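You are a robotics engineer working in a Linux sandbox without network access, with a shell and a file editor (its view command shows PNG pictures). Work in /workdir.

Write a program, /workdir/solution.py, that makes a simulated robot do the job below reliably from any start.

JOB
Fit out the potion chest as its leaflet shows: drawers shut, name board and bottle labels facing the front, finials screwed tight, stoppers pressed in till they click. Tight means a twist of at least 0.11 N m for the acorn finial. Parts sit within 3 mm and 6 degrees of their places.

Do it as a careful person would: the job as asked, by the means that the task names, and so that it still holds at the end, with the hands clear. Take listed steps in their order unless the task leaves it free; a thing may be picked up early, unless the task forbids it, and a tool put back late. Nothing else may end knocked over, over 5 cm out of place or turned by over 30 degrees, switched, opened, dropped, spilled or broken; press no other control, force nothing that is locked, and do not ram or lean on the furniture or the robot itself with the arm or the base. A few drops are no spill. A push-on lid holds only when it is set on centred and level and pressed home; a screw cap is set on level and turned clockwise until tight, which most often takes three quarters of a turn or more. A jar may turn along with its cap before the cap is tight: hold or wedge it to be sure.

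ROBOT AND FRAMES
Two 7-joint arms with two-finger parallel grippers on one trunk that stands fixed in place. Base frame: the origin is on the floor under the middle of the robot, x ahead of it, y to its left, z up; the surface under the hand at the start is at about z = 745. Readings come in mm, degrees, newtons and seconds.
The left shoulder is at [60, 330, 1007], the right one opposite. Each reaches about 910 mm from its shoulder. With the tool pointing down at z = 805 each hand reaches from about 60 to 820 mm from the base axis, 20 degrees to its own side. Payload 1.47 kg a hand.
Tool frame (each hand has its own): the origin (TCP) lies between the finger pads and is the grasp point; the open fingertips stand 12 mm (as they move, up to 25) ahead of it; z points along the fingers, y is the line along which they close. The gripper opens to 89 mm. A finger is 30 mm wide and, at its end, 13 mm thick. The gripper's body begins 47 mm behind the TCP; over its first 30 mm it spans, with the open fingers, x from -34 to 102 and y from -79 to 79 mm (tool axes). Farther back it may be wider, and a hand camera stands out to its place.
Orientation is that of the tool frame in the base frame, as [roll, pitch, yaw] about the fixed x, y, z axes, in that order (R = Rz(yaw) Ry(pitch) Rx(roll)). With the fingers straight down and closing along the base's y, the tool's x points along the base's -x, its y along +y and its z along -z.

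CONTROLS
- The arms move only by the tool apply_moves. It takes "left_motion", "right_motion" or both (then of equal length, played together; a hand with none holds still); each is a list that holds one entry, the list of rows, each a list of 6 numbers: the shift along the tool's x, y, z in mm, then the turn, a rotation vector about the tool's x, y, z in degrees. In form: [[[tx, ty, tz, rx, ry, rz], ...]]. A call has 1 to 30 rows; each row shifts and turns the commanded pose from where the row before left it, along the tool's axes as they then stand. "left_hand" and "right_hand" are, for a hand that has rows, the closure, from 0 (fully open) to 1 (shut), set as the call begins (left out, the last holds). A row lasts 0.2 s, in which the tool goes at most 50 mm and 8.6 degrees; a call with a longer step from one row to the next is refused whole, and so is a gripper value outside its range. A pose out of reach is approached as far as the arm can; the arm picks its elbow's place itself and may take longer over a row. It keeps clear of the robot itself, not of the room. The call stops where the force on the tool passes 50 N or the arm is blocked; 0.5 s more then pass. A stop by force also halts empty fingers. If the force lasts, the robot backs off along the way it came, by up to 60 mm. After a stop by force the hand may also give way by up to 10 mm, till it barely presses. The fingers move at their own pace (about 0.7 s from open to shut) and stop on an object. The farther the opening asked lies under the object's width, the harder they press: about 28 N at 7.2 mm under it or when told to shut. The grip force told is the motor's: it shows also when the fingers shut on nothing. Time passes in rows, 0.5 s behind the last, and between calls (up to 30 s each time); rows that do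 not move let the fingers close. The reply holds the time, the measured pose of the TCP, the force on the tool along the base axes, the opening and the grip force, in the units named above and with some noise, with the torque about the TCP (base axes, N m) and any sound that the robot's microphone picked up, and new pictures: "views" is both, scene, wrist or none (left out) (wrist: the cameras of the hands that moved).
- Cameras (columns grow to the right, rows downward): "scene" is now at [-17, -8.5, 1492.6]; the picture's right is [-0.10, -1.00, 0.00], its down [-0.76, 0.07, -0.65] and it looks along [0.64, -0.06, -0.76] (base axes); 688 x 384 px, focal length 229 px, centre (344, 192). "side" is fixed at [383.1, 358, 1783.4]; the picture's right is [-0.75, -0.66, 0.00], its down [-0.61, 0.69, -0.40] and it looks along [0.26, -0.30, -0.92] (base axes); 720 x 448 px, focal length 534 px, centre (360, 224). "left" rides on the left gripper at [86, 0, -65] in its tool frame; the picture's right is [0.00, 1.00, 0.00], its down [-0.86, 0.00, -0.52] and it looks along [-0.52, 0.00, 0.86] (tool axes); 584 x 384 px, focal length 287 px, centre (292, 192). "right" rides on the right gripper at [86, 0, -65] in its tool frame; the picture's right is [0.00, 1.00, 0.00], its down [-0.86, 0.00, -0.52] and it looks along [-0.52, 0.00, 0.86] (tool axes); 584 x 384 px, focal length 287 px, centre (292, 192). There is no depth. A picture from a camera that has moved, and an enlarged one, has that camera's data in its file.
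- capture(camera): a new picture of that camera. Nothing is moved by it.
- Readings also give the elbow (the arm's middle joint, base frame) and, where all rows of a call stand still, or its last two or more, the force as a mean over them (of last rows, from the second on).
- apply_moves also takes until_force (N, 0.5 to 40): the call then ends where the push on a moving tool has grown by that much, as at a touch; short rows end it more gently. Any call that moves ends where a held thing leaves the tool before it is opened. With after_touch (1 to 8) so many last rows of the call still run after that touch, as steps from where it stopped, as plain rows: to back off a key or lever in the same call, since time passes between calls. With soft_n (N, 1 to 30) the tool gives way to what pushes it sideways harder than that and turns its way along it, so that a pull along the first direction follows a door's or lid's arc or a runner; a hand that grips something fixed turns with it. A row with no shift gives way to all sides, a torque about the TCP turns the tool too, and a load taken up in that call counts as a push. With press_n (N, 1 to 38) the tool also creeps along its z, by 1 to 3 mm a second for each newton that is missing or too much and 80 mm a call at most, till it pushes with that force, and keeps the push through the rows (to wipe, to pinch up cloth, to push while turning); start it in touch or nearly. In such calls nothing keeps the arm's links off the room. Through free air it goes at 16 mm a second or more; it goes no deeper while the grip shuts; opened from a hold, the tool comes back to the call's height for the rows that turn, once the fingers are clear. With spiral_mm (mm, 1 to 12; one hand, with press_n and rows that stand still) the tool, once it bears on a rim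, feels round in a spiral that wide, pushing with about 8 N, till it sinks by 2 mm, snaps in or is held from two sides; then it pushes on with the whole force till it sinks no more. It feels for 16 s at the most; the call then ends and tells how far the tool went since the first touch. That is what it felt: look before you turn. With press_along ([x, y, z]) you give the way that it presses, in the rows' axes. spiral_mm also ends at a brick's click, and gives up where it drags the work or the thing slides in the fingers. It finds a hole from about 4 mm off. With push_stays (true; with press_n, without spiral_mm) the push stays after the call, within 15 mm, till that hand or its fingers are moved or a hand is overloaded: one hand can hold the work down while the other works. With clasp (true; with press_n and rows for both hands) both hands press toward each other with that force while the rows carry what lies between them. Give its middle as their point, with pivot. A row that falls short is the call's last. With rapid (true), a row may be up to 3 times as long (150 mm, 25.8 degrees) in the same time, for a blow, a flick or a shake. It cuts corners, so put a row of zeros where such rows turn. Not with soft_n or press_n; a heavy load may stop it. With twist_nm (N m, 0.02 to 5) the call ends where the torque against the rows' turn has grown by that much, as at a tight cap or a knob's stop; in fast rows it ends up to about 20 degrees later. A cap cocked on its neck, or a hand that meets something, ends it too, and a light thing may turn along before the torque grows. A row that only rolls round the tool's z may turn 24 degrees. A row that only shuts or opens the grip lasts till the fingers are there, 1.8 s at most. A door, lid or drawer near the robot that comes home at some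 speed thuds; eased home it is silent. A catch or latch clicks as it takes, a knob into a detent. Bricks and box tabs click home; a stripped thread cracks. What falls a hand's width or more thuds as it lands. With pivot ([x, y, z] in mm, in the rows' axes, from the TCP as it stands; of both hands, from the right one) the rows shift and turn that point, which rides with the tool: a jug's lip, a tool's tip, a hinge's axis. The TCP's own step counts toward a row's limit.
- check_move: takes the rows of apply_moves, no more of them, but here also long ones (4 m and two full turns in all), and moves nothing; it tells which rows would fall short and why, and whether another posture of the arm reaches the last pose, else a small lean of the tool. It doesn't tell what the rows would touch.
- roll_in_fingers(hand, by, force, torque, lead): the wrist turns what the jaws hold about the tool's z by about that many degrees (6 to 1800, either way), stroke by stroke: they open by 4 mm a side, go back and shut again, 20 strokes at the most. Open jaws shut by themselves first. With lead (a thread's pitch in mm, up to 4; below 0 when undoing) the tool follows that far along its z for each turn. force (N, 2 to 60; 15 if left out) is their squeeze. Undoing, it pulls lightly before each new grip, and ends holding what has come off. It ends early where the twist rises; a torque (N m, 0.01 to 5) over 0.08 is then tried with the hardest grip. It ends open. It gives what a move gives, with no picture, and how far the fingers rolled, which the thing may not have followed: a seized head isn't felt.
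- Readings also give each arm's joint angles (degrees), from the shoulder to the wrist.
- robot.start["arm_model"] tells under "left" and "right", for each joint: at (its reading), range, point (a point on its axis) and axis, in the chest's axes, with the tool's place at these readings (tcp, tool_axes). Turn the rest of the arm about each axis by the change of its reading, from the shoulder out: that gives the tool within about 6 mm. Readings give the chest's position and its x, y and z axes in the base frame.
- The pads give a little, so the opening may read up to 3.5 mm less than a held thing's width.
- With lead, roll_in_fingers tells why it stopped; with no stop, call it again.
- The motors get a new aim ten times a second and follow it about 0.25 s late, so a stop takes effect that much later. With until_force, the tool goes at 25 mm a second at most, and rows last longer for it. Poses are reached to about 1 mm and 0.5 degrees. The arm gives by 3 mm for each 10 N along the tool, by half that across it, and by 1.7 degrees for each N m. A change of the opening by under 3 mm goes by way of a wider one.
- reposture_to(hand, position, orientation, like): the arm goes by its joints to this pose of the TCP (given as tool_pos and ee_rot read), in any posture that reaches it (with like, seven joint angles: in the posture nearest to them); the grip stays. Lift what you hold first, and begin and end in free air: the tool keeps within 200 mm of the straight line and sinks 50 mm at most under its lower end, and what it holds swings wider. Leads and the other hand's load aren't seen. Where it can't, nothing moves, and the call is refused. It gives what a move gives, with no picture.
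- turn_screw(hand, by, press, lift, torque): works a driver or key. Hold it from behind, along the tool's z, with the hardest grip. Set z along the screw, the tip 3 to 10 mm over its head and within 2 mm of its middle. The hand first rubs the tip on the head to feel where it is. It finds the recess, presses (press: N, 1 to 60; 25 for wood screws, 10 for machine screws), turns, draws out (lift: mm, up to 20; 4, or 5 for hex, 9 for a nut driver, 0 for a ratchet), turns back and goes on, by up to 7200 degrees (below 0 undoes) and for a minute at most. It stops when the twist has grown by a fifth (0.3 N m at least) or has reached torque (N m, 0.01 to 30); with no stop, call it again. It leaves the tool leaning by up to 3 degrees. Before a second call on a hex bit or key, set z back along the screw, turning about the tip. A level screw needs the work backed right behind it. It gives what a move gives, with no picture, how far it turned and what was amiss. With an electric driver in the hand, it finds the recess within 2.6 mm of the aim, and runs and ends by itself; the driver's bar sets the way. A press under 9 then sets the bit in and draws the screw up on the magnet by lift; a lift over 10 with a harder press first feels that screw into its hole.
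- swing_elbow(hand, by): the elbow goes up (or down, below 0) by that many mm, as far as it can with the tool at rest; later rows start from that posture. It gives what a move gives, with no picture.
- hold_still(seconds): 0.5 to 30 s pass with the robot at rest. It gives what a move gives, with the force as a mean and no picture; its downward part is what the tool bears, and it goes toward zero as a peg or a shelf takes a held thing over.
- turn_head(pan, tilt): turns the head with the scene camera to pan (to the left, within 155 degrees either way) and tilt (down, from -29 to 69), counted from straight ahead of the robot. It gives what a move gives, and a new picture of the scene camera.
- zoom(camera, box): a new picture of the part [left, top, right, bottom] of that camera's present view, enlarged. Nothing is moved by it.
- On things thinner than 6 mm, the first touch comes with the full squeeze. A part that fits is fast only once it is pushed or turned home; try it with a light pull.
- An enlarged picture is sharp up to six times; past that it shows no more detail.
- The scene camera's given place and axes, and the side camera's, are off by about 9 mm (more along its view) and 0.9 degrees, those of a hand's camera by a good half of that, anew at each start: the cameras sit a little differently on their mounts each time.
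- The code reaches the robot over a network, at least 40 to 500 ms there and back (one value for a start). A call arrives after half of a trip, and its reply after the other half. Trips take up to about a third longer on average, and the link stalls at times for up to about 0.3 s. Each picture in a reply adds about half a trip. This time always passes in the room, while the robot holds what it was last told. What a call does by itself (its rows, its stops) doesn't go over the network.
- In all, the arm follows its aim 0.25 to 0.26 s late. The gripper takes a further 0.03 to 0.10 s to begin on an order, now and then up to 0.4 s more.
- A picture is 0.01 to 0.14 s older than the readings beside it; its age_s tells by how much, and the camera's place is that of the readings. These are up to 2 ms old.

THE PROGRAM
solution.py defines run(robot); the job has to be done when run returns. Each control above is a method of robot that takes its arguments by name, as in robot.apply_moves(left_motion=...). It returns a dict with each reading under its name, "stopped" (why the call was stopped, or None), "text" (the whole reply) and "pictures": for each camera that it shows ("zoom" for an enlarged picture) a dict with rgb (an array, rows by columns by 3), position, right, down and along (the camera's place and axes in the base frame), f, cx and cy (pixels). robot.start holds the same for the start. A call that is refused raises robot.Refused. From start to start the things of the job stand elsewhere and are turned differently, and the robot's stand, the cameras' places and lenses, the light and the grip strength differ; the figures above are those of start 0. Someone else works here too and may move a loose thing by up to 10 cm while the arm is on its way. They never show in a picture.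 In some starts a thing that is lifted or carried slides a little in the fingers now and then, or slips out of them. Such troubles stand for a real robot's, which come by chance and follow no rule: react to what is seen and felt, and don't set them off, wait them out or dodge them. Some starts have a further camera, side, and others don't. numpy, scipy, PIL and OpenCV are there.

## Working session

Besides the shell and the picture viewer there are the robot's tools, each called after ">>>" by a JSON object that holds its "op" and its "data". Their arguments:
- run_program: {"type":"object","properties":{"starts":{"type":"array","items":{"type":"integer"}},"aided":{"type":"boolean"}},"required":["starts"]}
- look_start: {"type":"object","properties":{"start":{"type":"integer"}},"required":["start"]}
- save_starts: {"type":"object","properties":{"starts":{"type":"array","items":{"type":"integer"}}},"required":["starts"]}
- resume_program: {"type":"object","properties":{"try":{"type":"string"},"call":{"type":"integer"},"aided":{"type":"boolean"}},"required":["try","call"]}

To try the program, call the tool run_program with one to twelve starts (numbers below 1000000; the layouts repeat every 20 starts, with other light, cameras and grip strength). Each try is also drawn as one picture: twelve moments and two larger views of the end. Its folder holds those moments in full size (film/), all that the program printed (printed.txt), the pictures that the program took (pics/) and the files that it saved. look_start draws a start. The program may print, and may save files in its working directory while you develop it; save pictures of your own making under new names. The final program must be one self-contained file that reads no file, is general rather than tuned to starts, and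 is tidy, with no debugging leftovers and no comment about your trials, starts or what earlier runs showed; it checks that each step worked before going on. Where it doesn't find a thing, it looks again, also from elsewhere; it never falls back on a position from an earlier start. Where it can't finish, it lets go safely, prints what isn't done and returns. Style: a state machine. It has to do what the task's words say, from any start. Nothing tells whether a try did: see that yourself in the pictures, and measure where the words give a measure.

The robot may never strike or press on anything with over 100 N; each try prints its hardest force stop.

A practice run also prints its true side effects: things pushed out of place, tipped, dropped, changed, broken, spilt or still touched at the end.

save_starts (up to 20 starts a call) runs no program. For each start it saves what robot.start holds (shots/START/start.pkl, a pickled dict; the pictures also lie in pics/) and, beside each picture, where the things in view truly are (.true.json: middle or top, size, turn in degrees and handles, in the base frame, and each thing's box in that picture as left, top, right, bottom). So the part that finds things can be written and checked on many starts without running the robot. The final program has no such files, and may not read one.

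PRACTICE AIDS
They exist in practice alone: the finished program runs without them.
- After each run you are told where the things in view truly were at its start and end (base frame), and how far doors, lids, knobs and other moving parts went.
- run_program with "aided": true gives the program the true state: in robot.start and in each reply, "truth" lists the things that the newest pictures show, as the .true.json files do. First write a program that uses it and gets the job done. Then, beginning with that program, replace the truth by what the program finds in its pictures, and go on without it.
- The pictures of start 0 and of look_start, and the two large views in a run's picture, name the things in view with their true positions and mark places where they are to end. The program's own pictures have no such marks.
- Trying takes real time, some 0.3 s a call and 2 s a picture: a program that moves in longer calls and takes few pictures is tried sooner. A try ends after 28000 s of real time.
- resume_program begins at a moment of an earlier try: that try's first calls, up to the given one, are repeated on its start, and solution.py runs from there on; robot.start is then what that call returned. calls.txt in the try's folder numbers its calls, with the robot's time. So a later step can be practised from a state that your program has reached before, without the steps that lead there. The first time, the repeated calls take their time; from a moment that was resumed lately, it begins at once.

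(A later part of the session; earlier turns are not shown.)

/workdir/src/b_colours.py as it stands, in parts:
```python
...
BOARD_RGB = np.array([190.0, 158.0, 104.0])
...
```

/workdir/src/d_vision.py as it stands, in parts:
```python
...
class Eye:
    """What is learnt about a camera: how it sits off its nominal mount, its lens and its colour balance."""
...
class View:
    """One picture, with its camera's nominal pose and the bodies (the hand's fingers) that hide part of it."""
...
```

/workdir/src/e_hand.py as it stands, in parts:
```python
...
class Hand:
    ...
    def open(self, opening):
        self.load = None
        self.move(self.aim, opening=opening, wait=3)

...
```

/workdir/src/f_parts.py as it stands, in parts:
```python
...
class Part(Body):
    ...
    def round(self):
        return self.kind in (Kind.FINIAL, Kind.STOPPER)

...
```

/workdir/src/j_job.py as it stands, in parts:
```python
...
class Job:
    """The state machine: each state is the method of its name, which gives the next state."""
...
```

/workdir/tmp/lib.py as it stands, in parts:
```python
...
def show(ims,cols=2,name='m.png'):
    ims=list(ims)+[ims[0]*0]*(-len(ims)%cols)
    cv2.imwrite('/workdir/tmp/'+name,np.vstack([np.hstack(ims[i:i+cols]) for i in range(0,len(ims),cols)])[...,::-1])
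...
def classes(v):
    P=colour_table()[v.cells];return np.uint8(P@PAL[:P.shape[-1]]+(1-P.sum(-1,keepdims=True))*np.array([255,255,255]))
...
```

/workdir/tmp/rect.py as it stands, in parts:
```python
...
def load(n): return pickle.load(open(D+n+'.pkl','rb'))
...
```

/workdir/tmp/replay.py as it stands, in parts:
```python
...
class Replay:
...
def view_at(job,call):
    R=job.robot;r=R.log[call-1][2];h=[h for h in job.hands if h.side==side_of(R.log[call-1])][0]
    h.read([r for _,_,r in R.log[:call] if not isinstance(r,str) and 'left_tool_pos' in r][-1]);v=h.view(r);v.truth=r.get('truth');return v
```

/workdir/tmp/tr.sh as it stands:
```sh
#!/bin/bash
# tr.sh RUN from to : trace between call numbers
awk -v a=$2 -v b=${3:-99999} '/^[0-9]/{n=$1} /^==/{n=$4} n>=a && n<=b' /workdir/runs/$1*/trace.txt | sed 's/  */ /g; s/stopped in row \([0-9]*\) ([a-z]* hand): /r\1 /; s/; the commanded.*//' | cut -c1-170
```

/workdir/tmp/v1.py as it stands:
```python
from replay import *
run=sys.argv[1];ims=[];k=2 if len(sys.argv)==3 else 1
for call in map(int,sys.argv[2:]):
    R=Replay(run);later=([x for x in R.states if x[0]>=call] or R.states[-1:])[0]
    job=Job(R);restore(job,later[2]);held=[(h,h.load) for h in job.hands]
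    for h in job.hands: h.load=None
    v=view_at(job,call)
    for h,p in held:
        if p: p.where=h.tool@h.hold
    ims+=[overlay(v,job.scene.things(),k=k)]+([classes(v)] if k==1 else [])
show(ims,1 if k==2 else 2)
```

>>> {"op": "run_program", "data": {"starts": [40,41,42,43,44,45,46,47], "aided": true}}

```text
start 40: the program ran to its end; ended at 409 s after 148 calls; force stops 0; side effects: none; picture: runs/025_start40/film.png
truly, at the start (base frame, mm): potion chest middle [683.0, -133.0, 854.0], turned -87.0 degrees; pink chest drawer middle [469.0, 152.0, 773.0], turned -87.0 degrees; cream chest drawer middle [473.0, 57.0, 773.0], turned -87.0 degrees; blue chest drawer middle [464.0, 247.0, 773.0], turned -87.0 degrees; potions name board middle [701.0, 158.0, 783.0], turned -87.0 degrees; purple potion bottle middle [600.0, 183.0, 789.0], turned -62.0 degrees; teal potion bottle middle [628.0, 115.0, 789.0], turned -117.0 degrees; orange potion bottle middle [621.0, 255.0, 789.0], turned -102.0 degrees; red potion bottle middle [567.0, 88.0, 789.0], turned 34.0 degrees; acorn finial middle [609.0, 41.0, 770.0], turned 110.0 degrees; acorn finial middle [677.0, 37.0, 770.0], turned 93.0 degrees; cork stopper middle [441.0, -55.0, 770.0], turned 93.0 degrees; cork stopper middle [444.0, -115.0, 770.0], turned 93.0 degrees; cork stopper middle [447.0, -175.0, 770.0], turned 93.0 degrees; cork stopper middle [450.0, -234.0, 770.0], turned 93.0 degrees; chest project board middle [574.0, 2.0, 755.0], turned -87.0 degrees
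truly, at the end (base frame, mm): potion chest middle [684.0, -133.0, 854.0], turned -87.0 degrees; pink chest drawer middle [673.0, -67.0, 789.0], turned -87.0 degrees; cream chest drawer middle [473.0, 57.0, 773.0], turned -87.0 degrees; blue chest drawer middle [464.0, 247.0, 773.0], turned -87.0 degrees; potions name board middle [701.0, 158.0, 783.0], turned -87.0 degrees; purple potion bottle middle [600.0, 183.0, 789.0], turned -62.0 degrees; teal potion bottle middle [628.0, 115.0, 789.0], turned -117.0 degrees; orange potion bottle middle [621.0, 255.0, 789.0], turned -102.0 degrees; red potion bottle middle [567.0, 88.0, 789.0], turned 34.0 degrees; acorn finial middle [609.0, 41.0, 770.0], turned 110.0 degrees; acorn finial middle [677.0, 37.0, 770.0], turned 93.0 degrees; cork stopper middle [441.0, -55.0, 770.0], turned 93.0 degrees; cork stopper middle [444.0, -115.0, 770.0], turned 93.0 degrees; cork stopper middle [447.0, -175.0, 770.0], turned 93.0 degrees; cork stopper middle [450.0, -234.0, 770.0], turned 93.0 degrees; sign letter a middle [437.0, 647.0, 751.0], turned -70.0 degrees
align: the pink drawer met something on its way to the chest
check: the pink drawer does not sit in its place
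check: the pink drawer does not sit in its place
check: the pink drawer does not sit in its place
check: the pink drawer does not sit in its place
check: the pink drawer does not sit in its place
check: the pink drawer does not sit in its place
check: the pink drawer does not sit in its place
there is no way to fit the pink drawer
not done: pink drawer, cream drawer, blue drawer, name board, left finial, right finial, purple bottle, teal bottle, orange bottle, red bottle, purple bottle's stopper, teal bottle's stopper, orange bottle's stopper, red bottle's stopper
real 628 cpu 89 sim 409 calls 148

start 41: the program ran to its end; ended at 529 s after 181 calls; force stops 0; side effects: none; picture: runs/025_start41/film.png
truly, at the start (base frame, mm): potion chest middle [514.0, -278.0, 854.0], turned -90.0 degrees; pink chest drawer middle [315.0, 18.0, 773.0], turned -90.0 degrees; cream chest drawer middle [315.0, -77.0, 773.0], turned -90.0 degrees; blue chest drawer middle [316.0, 113.0, 773.0], turned -90.0 degrees; potions name board middle [548.0, 12.0, 783.0], turned -90.0 degrees; purple potion bottle middle [448.0, 42.0, 789.0], turned -65.0 degrees; teal potion bottle middle [490.0, -37.0, 789.0], turned 173.0 degrees; orange potion bottle middle [489.0, 104.0, 789.0], turned -65.0 degrees; red potion bottle middle [407.0, -37.0, 789.0], turned -70.0 degrees; acorn finial middle [462.0, -111.0, 770.0], turned 153.0 degrees; acorn finial middle [517.0, -108.0, 770.0], turned 90.0 degrees; cork stopper middle [276.0, -187.0, 770.0], turned 90.0 degrees; cork stopper middle [276.0, -247.0, 770.0], turned 90.0 degrees; cork stopper middle [276.0, -307.0, 770.0], turned 90.0 degrees; cork stopper middle [275.0, -367.0, 770.0], turned 90.0 degrees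; purple t-shirt middle [431.0, -638.0, 783.0]
truly, at the end (base frame, mm): potion chest middle [501.0, -280.0, 854.0], turned -105.0 degrees; pink chest drawer middle [509.0, -214.0, 789.0], turned -105.0 degrees; cream chest drawer middle [315.0, -77.0, 773.0], turned -90.0 degrees; blue chest drawer middle [316.0, 113.0, 773.0], turned -90.0 degrees; potions name board middle [548.0, 12.0, 783.0], turned -90.0 degrees; purple potion bottle middle [448.0, 42.0, 789.0], turned -65.0 degrees; teal potion bottle middle [490.0, -37.0, 789.0], turned 173.0 degrees; orange potion bottle middle [489.0, 104.0, 789.0], turned -65.0 degrees; red potion bottle middle [407.0, -37.0, 789.0], turned -70.0 degrees; acorn finial middle [462.0, -111.0, 770.0], turned 153.0 degrees; acorn finial middle [517.0, -108.0, 770.0], turned 90.0 degrees; cork stopper middle [276.0, -187.0, 770.0], turned 90.0 degrees; cork stopper middle [276.0, -247.0, 770.0], turned 90.0 degrees; cork stopper middle [276.0, -307.0, 770.0], turned 90.0 degrees; cork stopper middle [275.0, -367.0, 770.0], turned 90.0 degrees; sign letter a middle [287.0, 497.0, 751.0], turned -70.0 degrees
check: the pink drawer does not sit in its place
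check: the pink drawer does not sit in its place
check: the pink drawer does not sit in its place
check: the pink drawer does not sit in its place
check: the pink drawer does not sit in its place
check: the pink drawer does not sit in its place
check: the pink drawer does not sit in its place
check: the pink drawer does not sit in its place
there is no way to fit the pink drawer
not done: pink drawer, cream drawer, blue drawer, name board, left finial, right finial, purple bottle, teal bottle, orange bottle, red bottle, purple bottle's stopper, teal bottle's stopper, orange bottle's stopper, red bottle's stopper
real 762 cpu 104 sim 529 calls 181

start 42: the program ran to its end; ended at 512 s after 196 calls; force stops 0; side effects: none; picture: runs/025_start42/film.png
truly, at the start (base frame, mm): potion chest middle [517.0, -213.0, 854.0], turned 116.0 degrees; pink chest drawer middle [302.0, 90.0, 773.0], turned -90.0 degrees; cream chest drawer middle [302.0, -5.0, 773.0], turned -90.0 degrees; blue chest drawer middle [302.0, 185.0, 773.0], turned -90.0 degrees; potions name board middle [534.0, 86.0, 783.0], turned -90.0 degrees; purple potion bottle middle [442.0, 123.0, 789.0], turned -15.0 degrees; teal potion bottle middle [459.0, 45.0, 789.0], turned -120.0 degrees; orange potion bottle middle [459.0, 185.0, 789.0], turned -105.0 degrees; red potion bottle middle [394.0, 35.0, 789.0], turned -70.0 degrees; acorn finial middle [429.0, -35.0, 770.0], turned 90.0 degrees; acorn finial middle [504.0, -34.0, 770.0], turned 90.0 degrees; cork stopper middle [264.0, -115.0, 770.0], turned 90.0 degrees; cork stopper middle [264.0, -175.0, 770.0], turned 90.0 degrees; cork stopper middle [264.0, -235.0, 770.0], turned 90.0 degrees; cork stopper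 middle [264.0, -295.0, 770.0], turned 90.0 degrees; chest project board middle [399.0, -65.0, 755.0], turned -90.0 degrees
truly, at the end (base frame, mm): potion chest middle [517.0, -203.0, 854.0], turned -91.0 degrees; pink chest drawer middle [510.0, -137.0, 789.0], turned -91.0 degrees; cream chest drawer middle [302.0, -5.0, 773.0], turned -90.0 degrees; blue chest drawer middle [302.0, 185.0, 773.0], turned -90.0 degrees; potions name board middle [534.0, 85.0, 783.0], turned -90.0 degrees; purple potion bottle middle [442.0, 123.0, 789.0], turned -15.0 degrees; teal potion bottle middle [459.0, 45.0, 789.0], turned -120.0 degrees; orange potion bottle middle [459.0, 185.0, 789.0], turned -105.0 degrees; red potion bottle middle [394.0, 35.0, 789.0], turned -70.0 degrees; acorn finial middle [429.0, -35.0, 770.0], turned 90.0 degrees; acorn finial middle [504.0, -35.0, 770.0], turned 90.0 degrees; cork stopper middle [264.0, -115.0, 770.0], turned 90.0 degrees; cork stopper middle [264.0, -175.0, 770.0], turned 90.0 degrees; cork stopper middle [264.0, -235.0, 770.0], turned 90.0 degrees; cork stopper middle [264.0, -295.0, 770.0], turned 90.0 degrees; purple t-shirt middle [431.0, -538.0, 783.0]
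check: the pink drawer does not sit in its place
check: the pink drawer does not sit in its place
check: the pink drawer does not sit in its place
check: the pink drawer does not sit in its place
check: the pink drawer does not sit in its place
check: the pink drawer does not sit in its place
check: the pink drawer does not sit in its place
check: the pink drawer does not sit in its place
there is no way to fit the pink drawer
not done: pink drawer, cream drawer, blue drawer, name board, left finial, right finial, purple bottle, teal bottle, orange bottle, red bottle, purple bottle's stopper, teal bottle's stopper, orange bottle's stopper, red bottle's stopper
real 739 cpu 95 sim 512 calls 196

start 43: the program ran to its end; ended at 53 s after 14 calls; force stops 0; side effects: none; picture: runs/025_start43/film.png
truly, at the start (base frame, mm): potion chest middle [574.0, -281.0, 854.0], turned -88.0 degrees; pink chest drawer middle [366.0, 8.0, 773.0], turned -88.0 degrees; cream chest drawer middle [368.0, -87.0, 773.0], turned -88.0 degrees; blue chest drawer middle [363.0, 103.0, 773.0], turned -88.0 degrees; potions name board middle [598.0, 10.0, 783.0], turned -88.0 degrees; purple potion bottle middle [495.0, 24.0, 789.0], turned 154.0 degrees; teal potion bottle middle [524.0, -32.0, 789.0], turned -118.0 degrees; orange potion bottle middle [520.0, 108.0, 789.0], turned -103.0 degrees; red potion bottle middle [460.0, -44.0, 789.0], turned -68.0 degrees; acorn finial middle [509.0, -125.0, 770.0], turned -73.0 degrees; acorn finial middle [572.0, -111.0, 770.0], turned 92.0 degrees; cork stopper middle [334.0, -198.0, 770.0], turned 92.0 degrees; cork stopper middle [336.0, -258.0, 770.0], turned 92.0 degrees; cork stopper middle [337.0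, -318.0, 770.0], turned 92.0 degrees; cork stopper middle [339.0, -378.0, 770.0], turned 92.0 degrees; chest project board middle [467.0, -144.0, 755.0], turned -88.0 degrees
truly, at the end (base frame, mm): potion chest middle [574.0, -281.0, 854.0], turned -88.0 degrees; pink chest drawer middle [366.0, 8.0, 773.0], turned -88.0 degrees; cream chest drawer middle [368.0, -87.0, 773.0], turned -88.0 degrees; blue chest drawer middle [363.0, 103.0, 773.0], turned -88.0 degrees; potions name board middle [598.0, 10.0, 783.0], turned -88.0 degrees; purple potion bottle middle [495.0, 24.0, 789.0], turned 154.0 degrees; teal potion bottle middle [524.0, -32.0, 789.0], turned -118.0 degrees; orange potion bottle middle [520.0, 108.0, 789.0], turned -103.0 degrees; red potion bottle middle [460.0, -44.0, 789.0], turned -68.0 degrees; acorn finial middle [509.0, -125.0, 770.0], turned -73.0 degrees; acorn finial middle [572.0, -111.0, 770.0], turned 92.0 degrees; cork stopper middle [334.0, -198.0, 770.0], turned 92.0 degrees; cork stopper middle [336.0, -258.0, 770.0], turned 92.0 degrees; cork stopper middle [337.0, -318.0, 770.0], turned 92.0 degrees; cork stopper middle [339.0, -378.0, 770.0], turned 92.0 degrees; sign letter a middle [337.0, 497.0, 751.0], turned -70.0 degrees
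the chest and its parts were not found
not done: pink drawer, cream drawer, blue drawer, name board, left finial, right finial, purple bottle, teal bottle, orange bottle, red bottle, purple bottle's stopper, teal bottle's stopper, orange bottle's stopper, red bottle's stopper
real 119 cpu 32 sim 52 calls 14

start 44: the program ran to its end; ended at 504 s after 183 calls; force stops 0; side effects: none; picture: runs/025_start44/film.png
truly, at the start (base frame, mm): potion chest middle [564.0, -203.0, 854.0], turned -89.0 degrees; pink chest drawer middle [360.0, 89.0, 773.0], turned -89.0 degrees; cream chest drawer middle [362.0, -6.0, 773.0], turned -89.0 degrees; blue chest drawer middle [359.0, 184.0, 773.0], turned -89.0 degrees; potions name board middle [593.0, 87.0, 783.0], turned -89.0 degrees; purple potion bottle middle [493.0, 116.0, 789.0], turned -64.0 degrees; teal potion bottle middle [518.0, 46.0, 789.0], turned -119.0 degrees; orange potion bottle middle [517.0, 186.0, 789.0], turned -104.0 degrees; red potion bottle middle [456.0, 48.0, 789.0], turned 29.0 degrees; acorn finial middle [489.0, -34.0, 770.0], turned 91.0 degrees; acorn finial middle [551.0, -26.0, 770.0], turned -79.0 degrees; cork stopper middle [325.0, -116.0, 770.0], turned 91.0 degrees; cork stopper middle [326.0, -176.0, 770.0], turned 91.0 degrees; cork stopper middle [327.0, -236.0, 770.0], turned 91.0 degrees; cork stopper middle [327.0, -296.0, 770.0], turned 91.0 degrees; chest project board middle [460.0, -65.0, 755.0], turned -89.0 degrees
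truly, at the end (base frame, mm): potion chest middle [559.0, -204.0, 854.0], turned -91.0 degrees; pink chest drawer middle [552.0, -138.0, 789.0], turned -91.0 degrees; cream chest drawer middle [362.0, -6.0, 773.0], turned -89.0 degrees; blue chest drawer middle [360.0, 184.0, 773.0], turned -89.0 degrees; potions name board middle [593.0, 87.0, 783.0], turned -89.0 degrees; purple potion bottle middle [493.0, 116.0, 789.0], turned -64.0 degrees; teal potion bottle middle [519.0, 46.0, 789.0], turned -119.0 degrees; orange potion bottle middle [517.0, 186.0, 789.0], turned -104.0 degrees; red potion bottle middle [457.0, 48.0, 789.0], turned 29.0 degrees; acorn finial middle [489.0, -34.0, 770.0], turned 91.0 degrees; acorn finial middle [551.0, -26.0, 770.0], turned -79.0 degrees; cork stopper middle [325.0, -116.0, 770.0], turned 91.0 degrees; cork stopper middle [326.0, -176.0, 770.0], turned 91.0 degrees; cork stopper middle [327.0, -236.0, 770.0], turned 91.0 degrees; cork stopper middle [327.0, -296.0, 770.0], turned 91.0 degrees; purple t-shirt middle [481.0, -538.0, 783.0]
check: the pink drawer does not sit in its place
check: the pink drawer does not sit in its place
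check: the pink drawer does not sit in its place
check: the pink drawer does not sit in its place
check: the pink drawer does not sit in its place
check: the pink drawer does not sit in its place
check: the pink drawer does not sit in its place
check: the pink drawer does not sit in its place
there is no way to fit the pink drawer
not done: pink drawer, cream drawer, blue drawer, name board, left finial, right finial, purple bottle, teal bottle, orange bottle, red bottle, purple bottle's stopper, teal bottle's stopper, orange bottle's stopper, red bottle's stopper
real 770 cpu 104 sim 504 calls 183

start 45: the program ran to its end; ended at 485 s after 170 calls; force stops 0; side effects: none; picture: runs/025_start45/film.png
truly, at the start (base frame, mm): potion chest middle [566.0, -179.0, 854.0], turned -88.0 degrees; pink chest drawer middle [356.0, 110.0, 773.0], turned -88.0 degrees; cream chest drawer middle [359.0, 15.0, 773.0], turned -88.0 degrees; blue chest drawer middle [353.0, 205.0, 773.0], turned -88.0 degrees; potions name board middle [588.0, 112.0, 783.0], turned -88.0 degrees; purple potion bottle middle [506.0, 147.0, 789.0], turned -130.0 degrees; teal potion bottle middle [515.0, 70.0, 789.0], turned -118.0 degrees; orange potion bottle middle [510.0, 210.0, 789.0], turned -103.0 degrees; red potion bottle middle [450.0, 58.0, 789.0], turned -68.0 degrees; acorn finial middle [487.0, -11.0, 770.0], turned 92.0 degrees; acorn finial middle [562.0, -9.0, 770.0], turned 92.0 degrees; cork stopper middle [325.0, -97.0, 770.0], turned 92.0 degrees; cork stopper middle [327.0, -157.0, 770.0], turned 92.0 degrees; cork stopper middle [329.0, -216.0, 770.0], turned 92.0 degrees; cork stopper middle [331.0, -276.0, 770.0], turned 92.0 degrees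; chest project board middle [458.0, -42.0, 755.0], turned -88.0 degrees
truly, at the end (base frame, mm): potion chest middle [567.0, -179.0, 854.0], turned -89.0 degrees; pink chest drawer middle [557.0, -113.0, 789.0], turned -89.0 degrees; cream chest drawer middle [359.0, 15.0, 773.0], turned -88.0 degrees; blue chest drawer middle [353.0, 205.0, 773.0], turned -88.0 degrees; potions name board middle [588.0, 112.0, 783.0], turned -88.0 degrees; purple potion bottle middle [506.0, 147.0, 789.0], turned -130.0 degrees; teal potion bottle middle [515.0, 70.0, 789.0], turned -118.0 degrees; orange potion bottle middle [510.0, 210.0, 789.0], turned -103.0 degrees; red potion bottle middle [450.0, 58.0, 789.0], turned -68.0 degrees; acorn finial middle [487.0, -11.0, 770.0], turned 92.0 degrees; acorn finial middle [562.0, -9.0, 770.0], turned 92.0 degrees; cork stopper middle [325.0, -97.0, 770.0], turned 92.0 degrees; cork stopper middle [327.0, -157.0, 770.0], turned 92.0 degrees; cork stopper middle [329.0, -216.0, 770.0], turned 92.0 degrees; cork stopper middle [331.0, -276.0, 770.0], turned 92.0 degrees; purple t-shirt middle [481.0, -538.0, 783.0]
check: the pink drawer does not sit in its place
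check: the pink drawer does not sit in its place
check: the pink drawer does not sit in its place
check: the pink drawer does not sit in its place
check: the pink drawer does not sit in its place
check: the pink drawer does not sit in its place
check: the pink drawer does not sit in its place
check: the pink drawer does not sit in its place
there is no way to fit the pink drawer
not done: pink drawer, cream drawer, blue drawer, name board, left finial, right finial, purple bottle, teal bottle, orange bottle, red bottle, purple bottle's stopper, teal bottle's stopper, orange bottle's stopper, red bottle's stopper
real 682 cpu 90 sim 484 calls 170

start 46: the program ran to its end; ended at 475 s after 177 calls; force stops 0; side effects: none; picture: runs/025_start46/film.png
truly, at the start (base frame, mm): potion chest middle [580.0, -139.0, 854.0], turned 5.0 degrees; pink chest drawer middle [369.0, 165.0, 773.0], turned -90.0 degrees; cream chest drawer middle [369.0, 70.0, 773.0], turned -90.0 degrees; blue chest drawer middle [369.0, 260.0, 773.0], turned -90.0 degrees; potions name board middle [602.0, 160.0, 783.0], turned -90.0 degrees; purple potion bottle middle [495.0, 175.0, 789.0], turned 68.0 degrees; teal potion bottle middle [527.0, 120.0, 789.0], turned -120.0 degrees; orange potion bottle middle [527.0, 260.0, 789.0], turned -105.0 degrees; red potion bottle middle [462.0, 110.0, 789.0], turned -70.0 degrees; acorn finial middle [497.0, 40.0, 770.0], turned 90.0 degrees; acorn finial middle [560.0, 35.0, 770.0], turned -4.0 degrees; cork stopper middle [332.0, -40.0, 770.0], turned 90.0 degrees; cork stopper middle [332.0, -100.0, 770.0], turned 90.0 degrees; cork stopper middle [332.0, -160.0, 770.0], turned 90.0 degrees; cork stopper middle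 [332.0, -220.0, 770.0], turned 90.0 degrees; folded green t-shirt middle [457.0, 455.0, 776.0], turned -89.0 degrees
truly, at the end (base frame, mm): potion chest middle [580.0, -139.0, 854.0], turned 5.0 degrees; pink chest drawer middle [418.0, 164.0, 773.0], turned -92.0 degrees; cream chest drawer middle [581.0, -147.0, 789.0], turned 5.0 degrees; blue chest drawer middle [369.0, 260.0, 773.0], turned -90.0 degrees; potions name board middle [602.0, 160.0, 783.0], turned -90.0 degrees; purple potion bottle middle [495.0, 175.0, 789.0], turned 68.0 degrees; teal potion bottle middle [527.0, 120.0, 789.0], turned -120.0 degrees; orange potion bottle middle [527.0, 260.0, 789.0], turned -105.0 degrees; red potion bottle middle [462.0, 110.0, 789.0], turned -70.0 degrees; acorn finial middle [497.0, 40.0, 770.0], turned 90.0 degrees; acorn finial middle [560.0, 35.0, 770.0], turned -4.0 degrees; cork stopper middle [332.0, -40.0, 770.0], turned 90.0 degrees; cork stopper middle [332.0, -100.0, 770.0], turned 90.0 degrees; cork stopper middle [332.0, -160.0, 770.0], turned 90.0 degrees; cork stopper middle [332.0, -220.0, 770.0], turned 90.0 degrees; folded green t-shirt middle [457.0, 455.0, 776.0], turned -89.0 degrees
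grasp: the pink drawer is not between the fingers
check: the cream drawer does not sit in its place
check: the cream drawer does not sit in its place
check: the cream drawer does not sit in its place
check: the cream drawer does not sit in its place
check: the cream drawer does not sit in its place
check: the cream drawer does not sit in its place
check: the cream drawer does not sit in its place
check: the cream drawer does not sit in its place
there is no way to fit the pink drawer
not done: pink drawer, cream drawer, blue drawer, name board, left finial, right finial, purple bottle, teal bottle, orange bottle, red bottle, purple bottle's stopper, teal bottle's stopper, orange bottle's stopper, red bottle's stopper
real 694 cpu 95 sim 475 calls 177

start 47: the program ran to its end; ended at 777 s after 329 calls; force stops 0; side effects: none; picture: runs/025_start47/film.png
truly, at the start (base frame, mm): potion chest middle [571.0, -238.0, 854.0], turned 163.0 degrees; pink chest drawer middle [378.0, 42.0, 773.0], turned -92.0 degrees; cream chest drawer middle [376.0, -67.0, 773.0], turned 104.0 degrees; blue chest drawer middle [394.0, 123.0, 773.0], turned -76.0 degrees; potions name board middle [611.0, 29.0, 783.0], turned -92.0 degrees; purple potion bottle middle [512.0, 63.0, 789.0], turned -67.0 degrees; teal potion bottle middle [534.0, -8.0, 789.0], turned -122.0 degrees; orange potion bottle middle [539.0, 132.0, 789.0], turned -107.0 degrees; red potion bottle middle [469.0, -16.0, 789.0], turned -72.0 degrees; acorn finial middle [511.0, -79.0, 770.0], turned 126.0 degrees; acorn finial middle [576.0, -90.0, 770.0], turned 88.0 degrees; cork stopper middle [333.0, -161.0, 770.0], turned 88.0 degrees; cork stopper middle [331.0, -221.0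, 770.0], turned 88.0 degrees; cork stopper middle [329.0, -281.0, 770.0], turned 88.0 degrees; cork stopper middle [327.0, -341.0, 770.0], turned 88.0 degrees; chest project board middle [470.0, -116.0, 755.0], turned -92.0 degrees
truly, at the end (base frame, mm): potion chest middle [569.0, -303.0, 854.0], turned -61.0 degrees; pink chest drawer middle [530.0, -249.0, 789.0], turned -61.0 degrees; cream chest drawer middle [377.0, -68.0, 773.0], turned 104.0 degrees; blue chest drawer middle [424.0, 118.0, 773.0], turned -77.0 degrees; potions name board middle [611.0, 29.0, 783.0], turned -92.0 degrees; purple potion bottle middle [512.0, 62.0, 789.0], turned -67.0 degrees; teal potion bottle middle [534.0, -8.0, 789.0], turned -122.0 degrees; orange potion bottle middle [539.0, 132.0, 789.0], turned -107.0 degrees; red potion bottle middle [469.0, -16.0, 789.0], turned -72.0 degrees; acorn finial middle [511.0, -79.0, 770.0], turned 126.0 degrees; acorn finial middle [576.0, -90.0, 770.0], turned 88.0 degrees; cork stopper middle [334.0, -161.0, 770.0], turned 88.0 degrees; cork stopper middle [331.0, -221.0, 770.0], turned 88.0 degrees; cork stopper middle [329.0, -281.0, 770.0], turned 88.0 degrees; cork stopper middle [327.0, -341.0, 770.0], turned 88.0 degrees; sign letter a middle [337.0, 547.0, 751.0], turned -70.0 degrees
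grasp: the fingers met something on their way down to the blue drawer
insert: the pink drawer sticks on its way in
insert: the pink drawer sticks on its way in
check: the pink drawer does not sit in its place
check: the pink drawer does not sit in its place
check: the pink drawer does not sit in its place
check: the pink drawer does not sit in its place
check: the pink drawer does not sit in its place
there is no way to fit the pink drawer
not done: pink drawer, cream drawer, blue drawer, name board, left finial, right finial, purple bottle, teal bottle, orange bottle, red bottle, purple bottle's stopper, teal bottle's stopper, orange bottle's stopper, red bottle's stopper
real 1102 cpu 117 sim 777 calls 329
```

```bash
cd /workdir && grep -n "^==" runs/025_start42/trace.txt | head -24 | cut -c1-60 | tr '\n' ';'; echo; for s in 40 41 42 44 45 46 47; do echo $s; grep -A8 "^== CHECK" runs/025_start$s/trace.txt | grep "fit" | head -4 | sed 's/  */ /g' | cut -c1-140; done
```

```text
1:== SURVEY call 0  left cpu 2;45:== CALIBRATE call 27  right cpu 24;61:== CHOOSE call 41  right cpu 47;62:== CALIBRATE call 41  right cpu 47;78:== CHOOSE call 56  left cpu 70;79:== APPROACH call 56 chest left cpu 80;88:== GRASP call 62 chest right cpu 80;98:== DRAG call 70 chest right cpu 81;105:== CHOOSE call 75 chest right cpu 81;106:== APPROACH call 75 pink drawer right cpu 86;112:== GRASP call 79 pink drawer right cpu 88;120:== LIFT call 85 pink drawer right cpu 88;125:== ALIGN call 87 pink drawer right cpu 88;137:== INSERT call 93 pink drawer right cpu 89;155:== SHUT call 110 pink drawer right cpu 89;163:== CHECK call 117 pink drawer right cpu 90;170:== RECOVER call 120 pink drawer right cpu 90;171:== CHOOSE call 120 pink drawer right cpu 90;172:== SHUT call 120 pink drawer right cpu 90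;183:== CHECK call 130 pink drawer left cpu 90;190:== RECOVER call 133 pink drawer left cpu 91;191:== CHOOSE call 133 pink drawer left cpu 91;192:== SHUT call 133 pink drawer left cpu 91;200:== CHECK call 140 pink drawer left cpu 91;
40
 fit chest 1.44 [ 0.83 -1.61 0.91] [ 0.53 -0.05 0.29] @ [ 683.05 -133.15 855.53] -87.1
 fit pink drawer 0.69 [-0.21 11.98 1.48] [ -0.21 -0.98 -179.98] @ [683.37 -66.65 792.28] 92.9
 fit chest 1.44 [-0.42 -0.84 0.92] [ 0.43 -0.05 0.07] @ [ 683.12 -132.82 855.54] -87.0
 fit pink drawer 0.64 [-0.25 12.04 1.4 ] [ 0.1 1.04 179.99] @ [683.3 -66.28 792.2 ] 93.0
41
 fit chest 1.43 [ 0.29 -1.93 0.76] [ 0.47 -0.1 -0.05] @ [ 498.9 -279.26 855.18] -104.9
 fit pink drawer 0.74 [-0.31 12.07 1.75] [ 0.11 0.99 179.93] @ [ 519.52 -215.98 792.15] 75.1
 fit chest 1.41 [-0.22 -0.76 0.85] [ 0.45 -0.09 0.04] @ [ 498.97 -279.23 855.27] -104.8
 fit pink drawer 0.88 [-0.32 11.84 1.99] [ 0.11 -1.01 -179.86] @ [ 519.31 -215.85 792.49] 75.3
42
 fit chest 1.38 [ 0.88 -1.14 0.87] [ 0.5 -0.08 -0.09] @ [ 514.74 -203.56 855.64] -90.4
 fit pink drawer 0.75 [-0.93 12.3 0.92] [ -0.06 -0.56 -179.86] @ [ 519.11 -136.5 791.8 ] 89.8
 fit chest 1.58 [-0.46 0.08 0.65] [ 0.56 -0.12 -0.24] @ [ 515.7 -203.24 855.41] -90.6
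 fit pink drawer 0.70 [ 0.29 13.67 -0.47] [ -0.38 -0.74 -179.74] @ [ 521.79 -137.48 790.16] 89.7
44
 fit chest 1.38 [ 0.55 -1.15 0.84] [ 0.45 -0.12 -0.08] @ [ 556.9 -204.27 855.41] -90.8
 fit pink drawer 0.86 [-0.11 11.62 2.21] [ -0.1 1.32 179.94] @ [ 561.03 -138.09 792.8 ] 89.2
 fit chest 1.43 [-0.23 0.74 0.74] [ 0.48 -0.04 -0.41] @ [ 558.44 -204.27 855.3 ] -91.2
 fit pink drawer 0.93 [ 0.31 11.73 2.16] [ -0.5 -1.51 -179.93] @ [ 563.17 -138.46 792.75] 88.9
45
 fit chest 1.40 [-0.5 -0.71 0.54] [ 0.46 -0.05 -0.08] @ [ 565.08 -178.76 855.18] -88.3
 fit pink drawer 0.60 [ 0.03 12.2 1.26] [ 0.01 0.8 179.9 ] @ [ 566.91 -112.5 791.72] 91.6
 fit chest 1.51 [ 0.15 -0.68 0.83] [ 0.48 -0.08 0.09] @ [ 565.2 -178.98 855.47] -88.2
 fit pink drawer 0.64 [ 0.27 12.46 1.11] [ -0.3 -0.68 -179.91] @ [ 567.22 -112.98 791.83] 91.9
46
 fit chest 1.23 [-0.4 -2.41 0.94] [0.47 0.04 0.04] @ [ 580.3 -139.55 855.55] 4.5
 fit cream drawer 0.71 [ 0.05 12.68 1.06] [ 0.1 -0.75 -179.93] @ [ 579.96 -135.27 791.94] -175.4
 fit chest 1.26 [ 0.15 -0.76 1.01] [ 0.44 0.06 -0.08] @ [ 580.37 -139.49 855.63] 4.4
 fit cream drawer 0.75 [-0.07 12.73 0.97] [ -0.04 -0.14 -179.8 ] @ [ 579.9 -135.19 791.93] -175.4
47
 fit chest 1.50 [-0.45 -0.49 0.89] [ 0.53 -0. -0.12] @ [ 567.46 -303.37 856.59] -61.5
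 fit pink drawer 0.84 [ 0.23 11.77 2.1 ] [ -0.14 0.95 179.9 ] @ [ 538.95 -243.72 794.02] 118.4
 fit chest 1.51 [-0.07 -1.13 0.76] [ 0.59 -0.04 0. ] @ [ 567.25 -303.4 856.45] -61.5
 fit pink drawer 0.89 [ 0.25 11.69 2.35] [ -0.32 -1.2 -179.82] @ [ 538.76 -243.82 794.08] 118.7
```

```bash
cd /workdir && tmp/tr.sh 025_start43 0 | head -40 | cut -c1-130; tmp/tr.sh 025_start42 85 112 | cut -c1-150
```

```text
== SURVEY call 0 left cpu 2
1 2s repos l [ 319.4 180.3 1139.9] F [-0.6 0.7 0.6] w 88.7 J7 -149.5 
2 capture left 
3 6s repos r [ 320. -180.1 1139.8] F [ 0.5 -0.3 -0.1] w 89.0 J7 -149.6 
4 capture right 
5 21s repos l [ 430.6 230.2 1140.2] F [-1.1 0.2 0.1] w 88.7 J7 -164.3 
6 capture left 
7 24s repos r [ 429.6 -229.9 1140. ] F [-0.6 0.2 -0.6] w 89.0 J7 -164.4 
8 capture right 
9 34s repos l [ 239.7 159.7 1180.5] F [0.2 0.5 0.3] w 88.7 J7 -136.1 
10 capture left 
11 37s repos r [ 240.6 -160.1 1180.1] F [ 0.2 -0.9 0.2] w 89.0 J7 -136.6 
12 capture right 
== GIVE_UP call 12 left cpu 31
== FINISH call 12 left cpu 31
13 50s repos l [ 342.6 298.4 1140.6] F [-0.1 0.9 0.4] w 88.7 J7 -132.5 
14 52s repos l [ 330.1 490.3 1096.7] F [ 0.4 -0.5 -0.5] w 88.7 J7 -130.1 
85 245s apply r [276. 91.1 790. ] F [ 0.2 0.3 -0.1] w 55.9 J7 90.4 
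== LIFT call 85 pink drawer right cpu 88
86 249s apply r [277.6 89.2 867.8] F [ 0.3 0. -0.3] w 55.9 J7 83.0 12 
87 capture right [('pink chest d', [304.0, 89.0, 851.0], -90.0, 0)] 
 loose 1.20 [ 0.59 -1.06 -0.58] [-0.02 0.66 -0.43]
 fit pink drawer 1.06 [-1.14 0.35 0.11] [ 0.25 -0.09 0.34] @ [302.77 89.77 850.8 ] -89.4
== ALIGN call 87 pink drawer right cpu 88
88 251s repos r [277.7 88.9 886.7] F [ 0.4 -0.8 -0.8] w 55.9 J7 81.5 
89 253s repos r [ 384.5 -135.8 891.9] F [ 0.2 0.2 -0.6] w 55.9 J7 46.3 
90 capture right [('pink chest d', [410.0, -136.0, 875.0], -91.0, 0)] 
 loose 1.20 [ 1.1 0.15 -0.66] [-0.37 0.08 -0.05]
 fit pink drawer 1.02 [0.06 0.89 0.25] [ 0.02 -0.05 0.16] @ [ 410.65 -135.27 875.37] -90.6
 fit chest 1.08 [0.22 0.21 0.74] [0.07 0.01 0.27] @ [ 515.76 -202.71 855.5 ] -90.3
91 255s apply r [ 384.6 -135.2 891.9] F [0.4 0. 0.5] w 55.9 J7 46.4 
92 260s apply r [ 390.4 -135.8 806.2] F [0.8 0. 0. ] w 55.9 J7 56.2 3.0 
93 capture right [('pink chest d', [416.0, -136.0, 789.0], -91.0, 0)] 
 loose 1.26 [-0.67 0.06 -0.43] [-0.25 0.68 0.03]
 fit pink drawer 1.11 [ 0.13 -0.86 -0.21] [ 0.31 0.01 -0.07] @ [ 415.49 -135.99 789.56] -90.6
== INSERT call 93 pink drawer right cpu 89
94 262s apply r [ 392.5 -136.4 807.4] F [ 0.5 -0.1 -0.5] w 55.9 J7 54.9 
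95 263s apply r [ 391.2 -136.3 807.3] F [0.8 0.5 0.6] w 55.9 J7 54.5 
96 263s apply r [ 391.5 -135.1 807.3] F [-1.1 0. 0.1] w 55.9 J7 55.2 
97 264s apply r [ 391.3 -136.4 807.1] F [-0.3 0.1 -0.2] w 55.9 J7 55.0 
98 265s apply r [ 392.7 -136.4 808.1] F [-0.2 0.5 -0.3] w 55.9 J7 54.6 
99 266s apply r [ 391.5 -135.8 806.8] F [-0.4 1.4 -0.2] w 55.9 J7 54.2 
100 267s apply r [ 393.1 -135.1 808.1] F [-0.5 0.2 -0.4] w 55.9 J7 53.9 
101 268s apply r [ 391.5 -136.3 807.8] F [0.5 0. 0.1] w 55.9 J7 53.9 
102 268s apply r [ 392.8 -136.2 806.9] F [ 0.5 -0.2 -1. ] w 55.9 J7 55.2 
103 270s apply r [ 391.3 -135.7 807.4] F [-0.3 -0.1 0.2] w 55.9 J7 55.3 
104 270s apply r [ 392.4 -135.7 808.5] F [ 0.1 0.8 -0.7] w 55.9 J7 54.9 
105 271s apply r [ 392. -135.8 807.3] F [ 0.5 0.1 -1. ] w 55.9 J7 55.1 
106 278s apply r [ 436.3 -136.8 806. ] F [0.2 0.9 2.6] w 55.9 J7 50.3 4.0 
107 280s apply r [ 440.4 -136.9 805.8] F [-0.1 0.6 1.6] w 55.9 J7 49.3 4.0 ['r5 TOUCH
108 281s apply r [ 444.9 -136.9 806.6] F [ 0.3 1. -1.5] w 55.9 J7 48.3 4.0 
109 283s apply r [ 444.6 -138.1 806.7] F [ 0. 0.3 -0.4] w 66.2 J7 48.2 
110 284s apply r [ 445.1 -138.1 884.7] F [-0.3 -0.1 -0.4] w 66.2 J7 39.4 
== SHUT call 110 pink drawer right cpu 89
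111 287s apply r [ 445.5 -137.8 885.1] F [ 1. -0.2 0.7] w 0.1 J7 39.4 
112 288s repos r [ 386.8 -135.2 878.4] F [-0.3 -0.3 0.3] w 0.1 J7 45.6 
```

```bash
cd /workdir/tmp && cat > t10.py <<'E'
from replay import *
R=Replay(sys.argv[1]);job=Job(R);ims=[]
for c in map(int,sys.argv[2:]):
    v=view_at(job,c);print(v.eye.gain);ims+=[np.uint8(v.raw),classes(v)]
show(ims,2)
E
python t10.py 025_start43 2 4
```

```text
[0.75 0.65 0.61]
[1.15 1.1  1.02]
```

View /workdir/tmp/m.png

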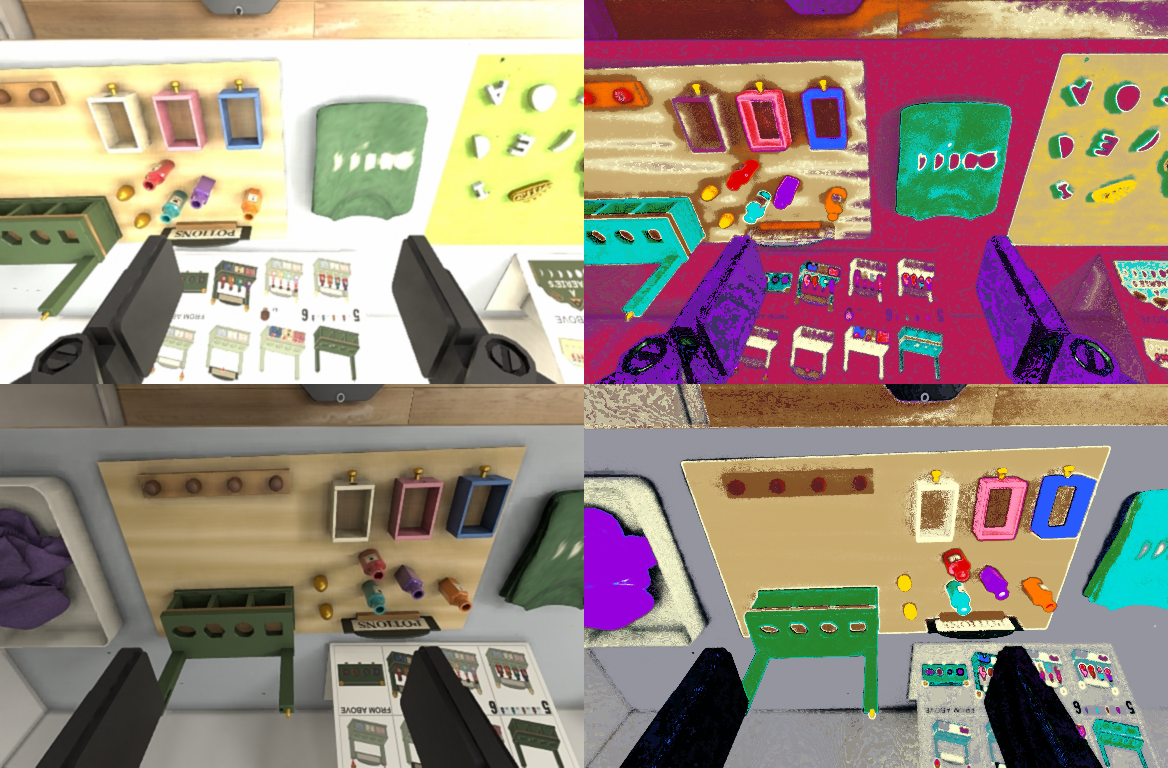

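```bash
cd /workdir/tmp && cat > t11.py <<'E'
from lib import *
G=[]
for f in sorted(glob.glob('/workdir/shots/*/start.pkl'),key=lambda f:int(f.split('/')[-2])):
    S=pickle.load(open(f,'rb'))
    for k in('left','right'):
        e=Eye();v=View(S['pictures'][k],np.eye(4),e,[]);G.append((int(f.split('/')[-2]),k[0],*(BOARD_RGB/e.gain).round(),(S['pictures'][k]['rgb'].max(2)>=253).mean().round(2)))
G.sort(key=lambda g:-g[2]);print(len(G))
for g in G[:14]+G[-5:]: print(*g,end=' | ')
print()
from replay import *
for s in range(40,48):
    R=Replay(f'025_start{s}')
    for k in('left','right'):
        ims=[R.start['pictures'][k]['rgb']]+[r['pictures'][k]['rgb'] for n,kw,r in R.log if not isinstance(r,str) and k in r.get('pictures',{})]
        print(s,k,[int((BOARD_RGB/View(dict(R.start['pictures'][k],rgb=i),np.eye(4),Eye(),[]).eye.gain)[0]) for i in ims[:14]],np.max([(i.max(2)>=253).mean() for i in ims]).round(2))
E
python t11.py
```

```text
80
25 r 232.0 196.0 135.0 0.08 | 30 r 199.0 173.0 130.0 0.0 | 13 l 198.0 168.0 115.0 0.0 | 18 r 194.0 155.0 105.0 0.01 | 8 r 188.0 156.0 106.0 0.04 | 29 r 187.0 156.0 105.0 0.01 | 12 r 186.0 154.0 112.0 0.0 | 0 r 185.0 156.0 113.0 0.0 | 11 r 185.0 163.0 115.0 0.0 | 33 r 185.0 156.0 109.0 0.0 | 8 l 184.0 151.0 101.0 0.0 | 16 l 184.0 155.0 105.0 0.0 | 6 l 183.0 160.0 117.0 0.0 | 16 r 183.0 155.0 107.0 0.0 | 19 l 127.0 112.0 79.0 0.0 | 28 l 127.0 108.0 80.0 0.0 | 7 l 119.0 110.0 81.0 0.0 | 17 l 117.0 100.0 70.0 0.0 | 4 l 99.0 90.0 68.0 0.0 | 
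40 left [163, 151, 146, 156, 157, 150, 144, 159, 150, 165, 158, 148, 159, 155] 0.0
40 right [156, 147, 145, 146, 142, 139, 146, 128] 0.0
41 left [168, 172, 161, 158, 165, 149, 153, 159, 166, 172, 165, 182, 155, 150] 0.0
41 right [158, 167, 136, 155, 153, 141, 139, 146, 140, 149, 156, 157] 0.0
42 left [181, 170, 182, 174, 180, 186, 166, 164, 172, 185, 178, 172, 175, 160] 0.02
42 right [182, 191, 174, 179, 170, 169, 168, 167, 174, 174, 168, 191, 172, 160] 0.03
43 left [254, 255, 254, 251] 0.53
43 right [165, 163, 143, 170] 0.0
44 left [131, 145, 139, 139, 136, 143, 130, 127, 143, 135, 124, 135, 134, 141] 0.0
44 right [169, 169, 166, 150, 154, 142, 151, 161, 158, 167, 174, 167, 175, 157] 0.0
45 left [149, 152, 125, 147, 153, 156, 150, 148, 149, 146, 139, 127, 139, 135] 0.0
45 right [162, 173, 157, 201, 154, 147, 182, 184, 162, 178, 177, 173, 170, 160] 0.0
46 left [155, 144, 148, 139, 146, 146, 141, 144, 151, 154] 0.0
46 right [139, 146, 135, 136, 138, 139, 127, 132, 142, 138, 153, 137, 145, 151] 0.0
47 left [128, 120, 131, 120, 137, 122, 118, 121, 127, 133, 123, 132, 121, 109] 0.0
47 right [125, 157, 127, 144, 134, 125, 138, 141, 146, 132, 138, 144, 148, 127] 0.0
```

```bash
cd /workdir && f(){ n=$(grep -n "TROUBLE $2" runs/$1/trace.txt | head -1 | cut -d: -f1); sed -n "$((n-$3)),$((n+$4))p" runs/$1/trace.txt | sed 's/  */ /g; s/stopped in row \([0-9]*\) ([a-z]* hand): /r\1 /; s/; the commanded.*//' | cut -c1-150; echo ----; }; declare -f f > tmp/f.sh; f 025_start40 "the pink drawer met" 7 1; f 025_start46 "the pink drawer is not" 12 14; f 025_start47 "the fingers met" 9 8; f 025_start47 "the pink drawer sticks" 18 0
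```

```text
60 192s repos l [550.3 -74.9 891.6] F [0.2 0.1 0.2] w 56.0 J7 54.3 
61 capture left [('pink chest d', [575.0, -73.0, 874.0], -87.0, 0)] 
 loose 1.32 [ 0.04 -0.04 -0.28] [-0.07 0.14 0.17]
 fit pink drawer 1.29 [-0.07 -0.04 0. ] [ 0.09 0.01 -0.12] @ [574.82 -72.7 874.75] -87.0
 fit chest 0.95 [-0.23 1.97 -0.03] [ 0.39 -0.08 -2.02] @ [ 686.92 -132.96 854.59] -88.9
62 194s apply l [554.6 -70. 891.7] F [ 0. 0.2 -0.8] w 56.0 J7 51.6 
63 196s apply l [557.1 -70. 866.2] F [ 0.2 -0.3 -1.1] w 56.0 J7 52.2 3.0 ['r7 TOUCH
 TROUBLE the pink drawer met something on its way to the chest
== RECOVER call 63 pink drawer left cpu 83
----
52 170s repos l [ 329.8 490.3 1097.1] F [ 1.2 -0.2 -0.3] w 88.8 J7 -130.3 
53 171s apply r [ 330.1 -489.8 1097.3] F [-1.1 -0.3 0.4] w 80.0 J7 -130.8 
54 174s repos r [ 508.2 -226.8 1018.9] F [ 0. -0.2 -0.8] w 80.0 J7 -28.2 
55 177s repos r [344.6 166.2 887.2] F [-0.4 0.8 0.6] w 80.0 J7 76.5 
56 178s repos r [344.7 166. 867.8] F [0. 0. 0.2] w 80.0 J7 77.6 
57 capture right 
 fit pink drawer 1.26 [0.3 0.2 0. ] [ 0. -0. -0.09] @ [369.25 165.19 773.12] -90.1
== GRASP call 57 pink drawer right cpu 77
58 180s apply r [344.7 164.9 867.8] F [-1.3 0.6 0.5] w 80.0 J7 77.6 
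59 184s apply r [343.5 163.7 789. ] F [-0.3 0.5 -0.5] w 80.0 J7 82.1 3.0 
60 capture right 
 fit pink drawer -0.07 [-0.93 -1.6 0.01] [ 0. -0. -2.68] @ [367.66 166.12 773.12] -92.8
 TROUBLE the pink drawer is not between the fingers
== RECOVER call 60 pink drawer right cpu 78
61 188s apply r [343.5 164.2 849.7] F [ 0.7 0.6 -0.2] w 80.0 J7 78.7 12 
== CHOOSE call 61 pink drawer right cpu 78
== SEARCH call 61 pink drawer right cpu 78
62 188s repos r [343.3 164.6 889.5] F [-0.4 -0.6 0.5] w 80.0 J7 76.6 
63 191s repos r [ 506.8 -228.7 1019.6] F [ 0.1 0.3 -0.4] w 80.0 J7 -26.8 
64 194s repos r [ 330.3 -489.7 1096.6] F [-0.1 0.1 -0.4] w 80.0 J7 -130.2 
65 196s apply l [ 329.9 490.3 1097.1] F [ 0.9 -0.2 -0.7] w 88.8 J7 -130.2 
66 197s repos l [ 334.4 313.6 1025.5] F [ 0.4 -0.6 0.2] w 88.8 J7 -133.5 
67 199s repos l [253.4 180.4 940.7] F [-0.8 0. -0.2] w 88.8 J7 -138.3 
68 capture left 
 fit pink drawer 1.48 [1.14 1.94 0. ] [0. 0. 3.46] @ [431.73 163.05 773.12] 87.5
== CHOOSE call 68 pink drawer left cpu 79
== APPROACH call 68 cream drawer left cpu 87
----
88 272s apply r [ 562.9 -361.5 994.5] F [-0.1 0.3 0.6] w 63.4 J7 -76.9 
89 274s repos r [ 535.4 -105.4 970.3] F [-0.4 0.2 0.6] w 63.4 J7 -11.4 
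90 276s repos r [369.2 118. 948.7] F [-0.1 -0.1 -0.7] w 63.4 J7 54.2 
91 278s repos r [369.7 117.4 868.6] F [ 0.2 -0.5 0.4] w 63.4 J7 58.7 
92 capture right 
 fit blue drawer 1.45 [ 0.63 -0.45 0.01] [-0. 0. -0.15] @ [393.08 122.53 774.2 ] -76.5
== GRASP call 92 blue drawer right cpu 84
93 281s apply r [369.8 117.3 869. ] F [ 0.2 -0.1 0.6] w 63.4 J7 58.6 
94 284s apply r [368.7 116.6 808. ] F [ 0.7 -0.6 0.4] w 64.0 J7 61.8 3.0 ['r14 TOUCH
 TROUBLE the fingers met something on their way down to the blue drawer
== RECOVER call 94 blue drawer right cpu 84
95 286s apply r [368.6 116.7 808.1] F [ 0.8 -0.2 -1. ] w 76.1 J7 61.7 
96 290s apply r [369.1 117.2 868.4] F [ 0. 0.6 -0.6] w 76.1 J7 58.0 12 
== CHOOSE call 96 blue drawer right cpu 84
== APPROACH call 96 blue drawer right cpu 90
97 298s apply r [369.1 117.1 868.3] F [-0.1 -0.3 -0.3] w 64.2 J7 57.9 
98 299s repos r [368.8 117.2 869.4] F [0.1 0.4 0. ] w 64.2 J7 57.9 
99 capture right 
----
123 359s apply l [ 458.8 -158. 807.8] F [ 0.9 -0.1 -0.1] w 55.9 J7 45.6 
124 360s apply l [ 458.9 -159.1 807.5] F [ 0.2 -0.7 0.3] w 55.9 J7 45.7 
125 361s apply l [ 458.1 -159.2 807.4] F [-0.2 0.2 -1.3] w 55.9 J7 45.8 
126 363s apply l [ 461.6 -160.3 807.3] F [ 0.4 -1.2 0.3] w 55.9 J7 45.1 4.0 ['r6 TOUCH
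127 364s apply l [ 458.5 -159.2 807.4] F [ 0.3 -0.1 0.4] w 55.9 J7 46.5 
128 365s apply l [ 458. -159.9 808.8] F [ 0.8 -0.5 -0.6] w 55.9 J7 46.4 
129 366s apply l [ 458.1 -158.6 808.3] F [ 0. 0.7 -0.9] w 55.9 J7 46.3 
130 368s apply l [ 459.2 -158.7 809.4] F [-0.2 0. -0.7] w 55.9 J7 46.3 
131 369s apply l [ 457.9 -158.9 808.1] F [ 1. -0.6 -0.3] w 55.9 J7 45.3 
132 370s apply l [ 459.4 -158.9 809.1] F [-0.1 0.1 0.2] w 55.9 J7 46.2 
133 371s apply l [ 458.1 -158.8 809.2] F [ 0.4 0.3 -1.5] w 55.9 J7 45.7 
134 372s apply l [ 459.5 -158.5 808.5] F [-0.1 0.6 -0.1] w 55.9 J7 46.2 
135 373s apply l [ 458.3 -158.7 809. ] F [-0.3 -0.5 0.4] w 55.9 J7 46.3 
136 376s apply l [ 464.3 -160.7 808.3] F [ 0.4 0. -0.2] w 55.9 J7 45.6 4.0 ['r7 TOUCH
137 377s apply l [ 465.7 -160.4 809.2] F [-0.1 -0.2 -0.6] w 55.9 J7 45.4 4.0 ['r3 TOUCH
138 378s apply l [ 465.7 -160.4 809.1] F [-0.4 1.4 0. ] w 55.9 J7 45.5 4.0 ['r2 TOUCH
139 380s apply l [ 465.5 -161.3 809.1] F [ 0.7 -0.4 0.5] w 55.9 J7 45.3 4.0 ['r3 TOUCH
140 382s apply l [ 466.5 -161.5 808.4] F [-0.5 0.8 0.1] w 55.9 J7 45.3 4.0 ['r4 TOUCH
 TROUBLE the pink drawer sticks on its way in
----
```

```bash
cd /workdir/tmp && python v1.py 025_start40 61
```

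```text
(no output)
```

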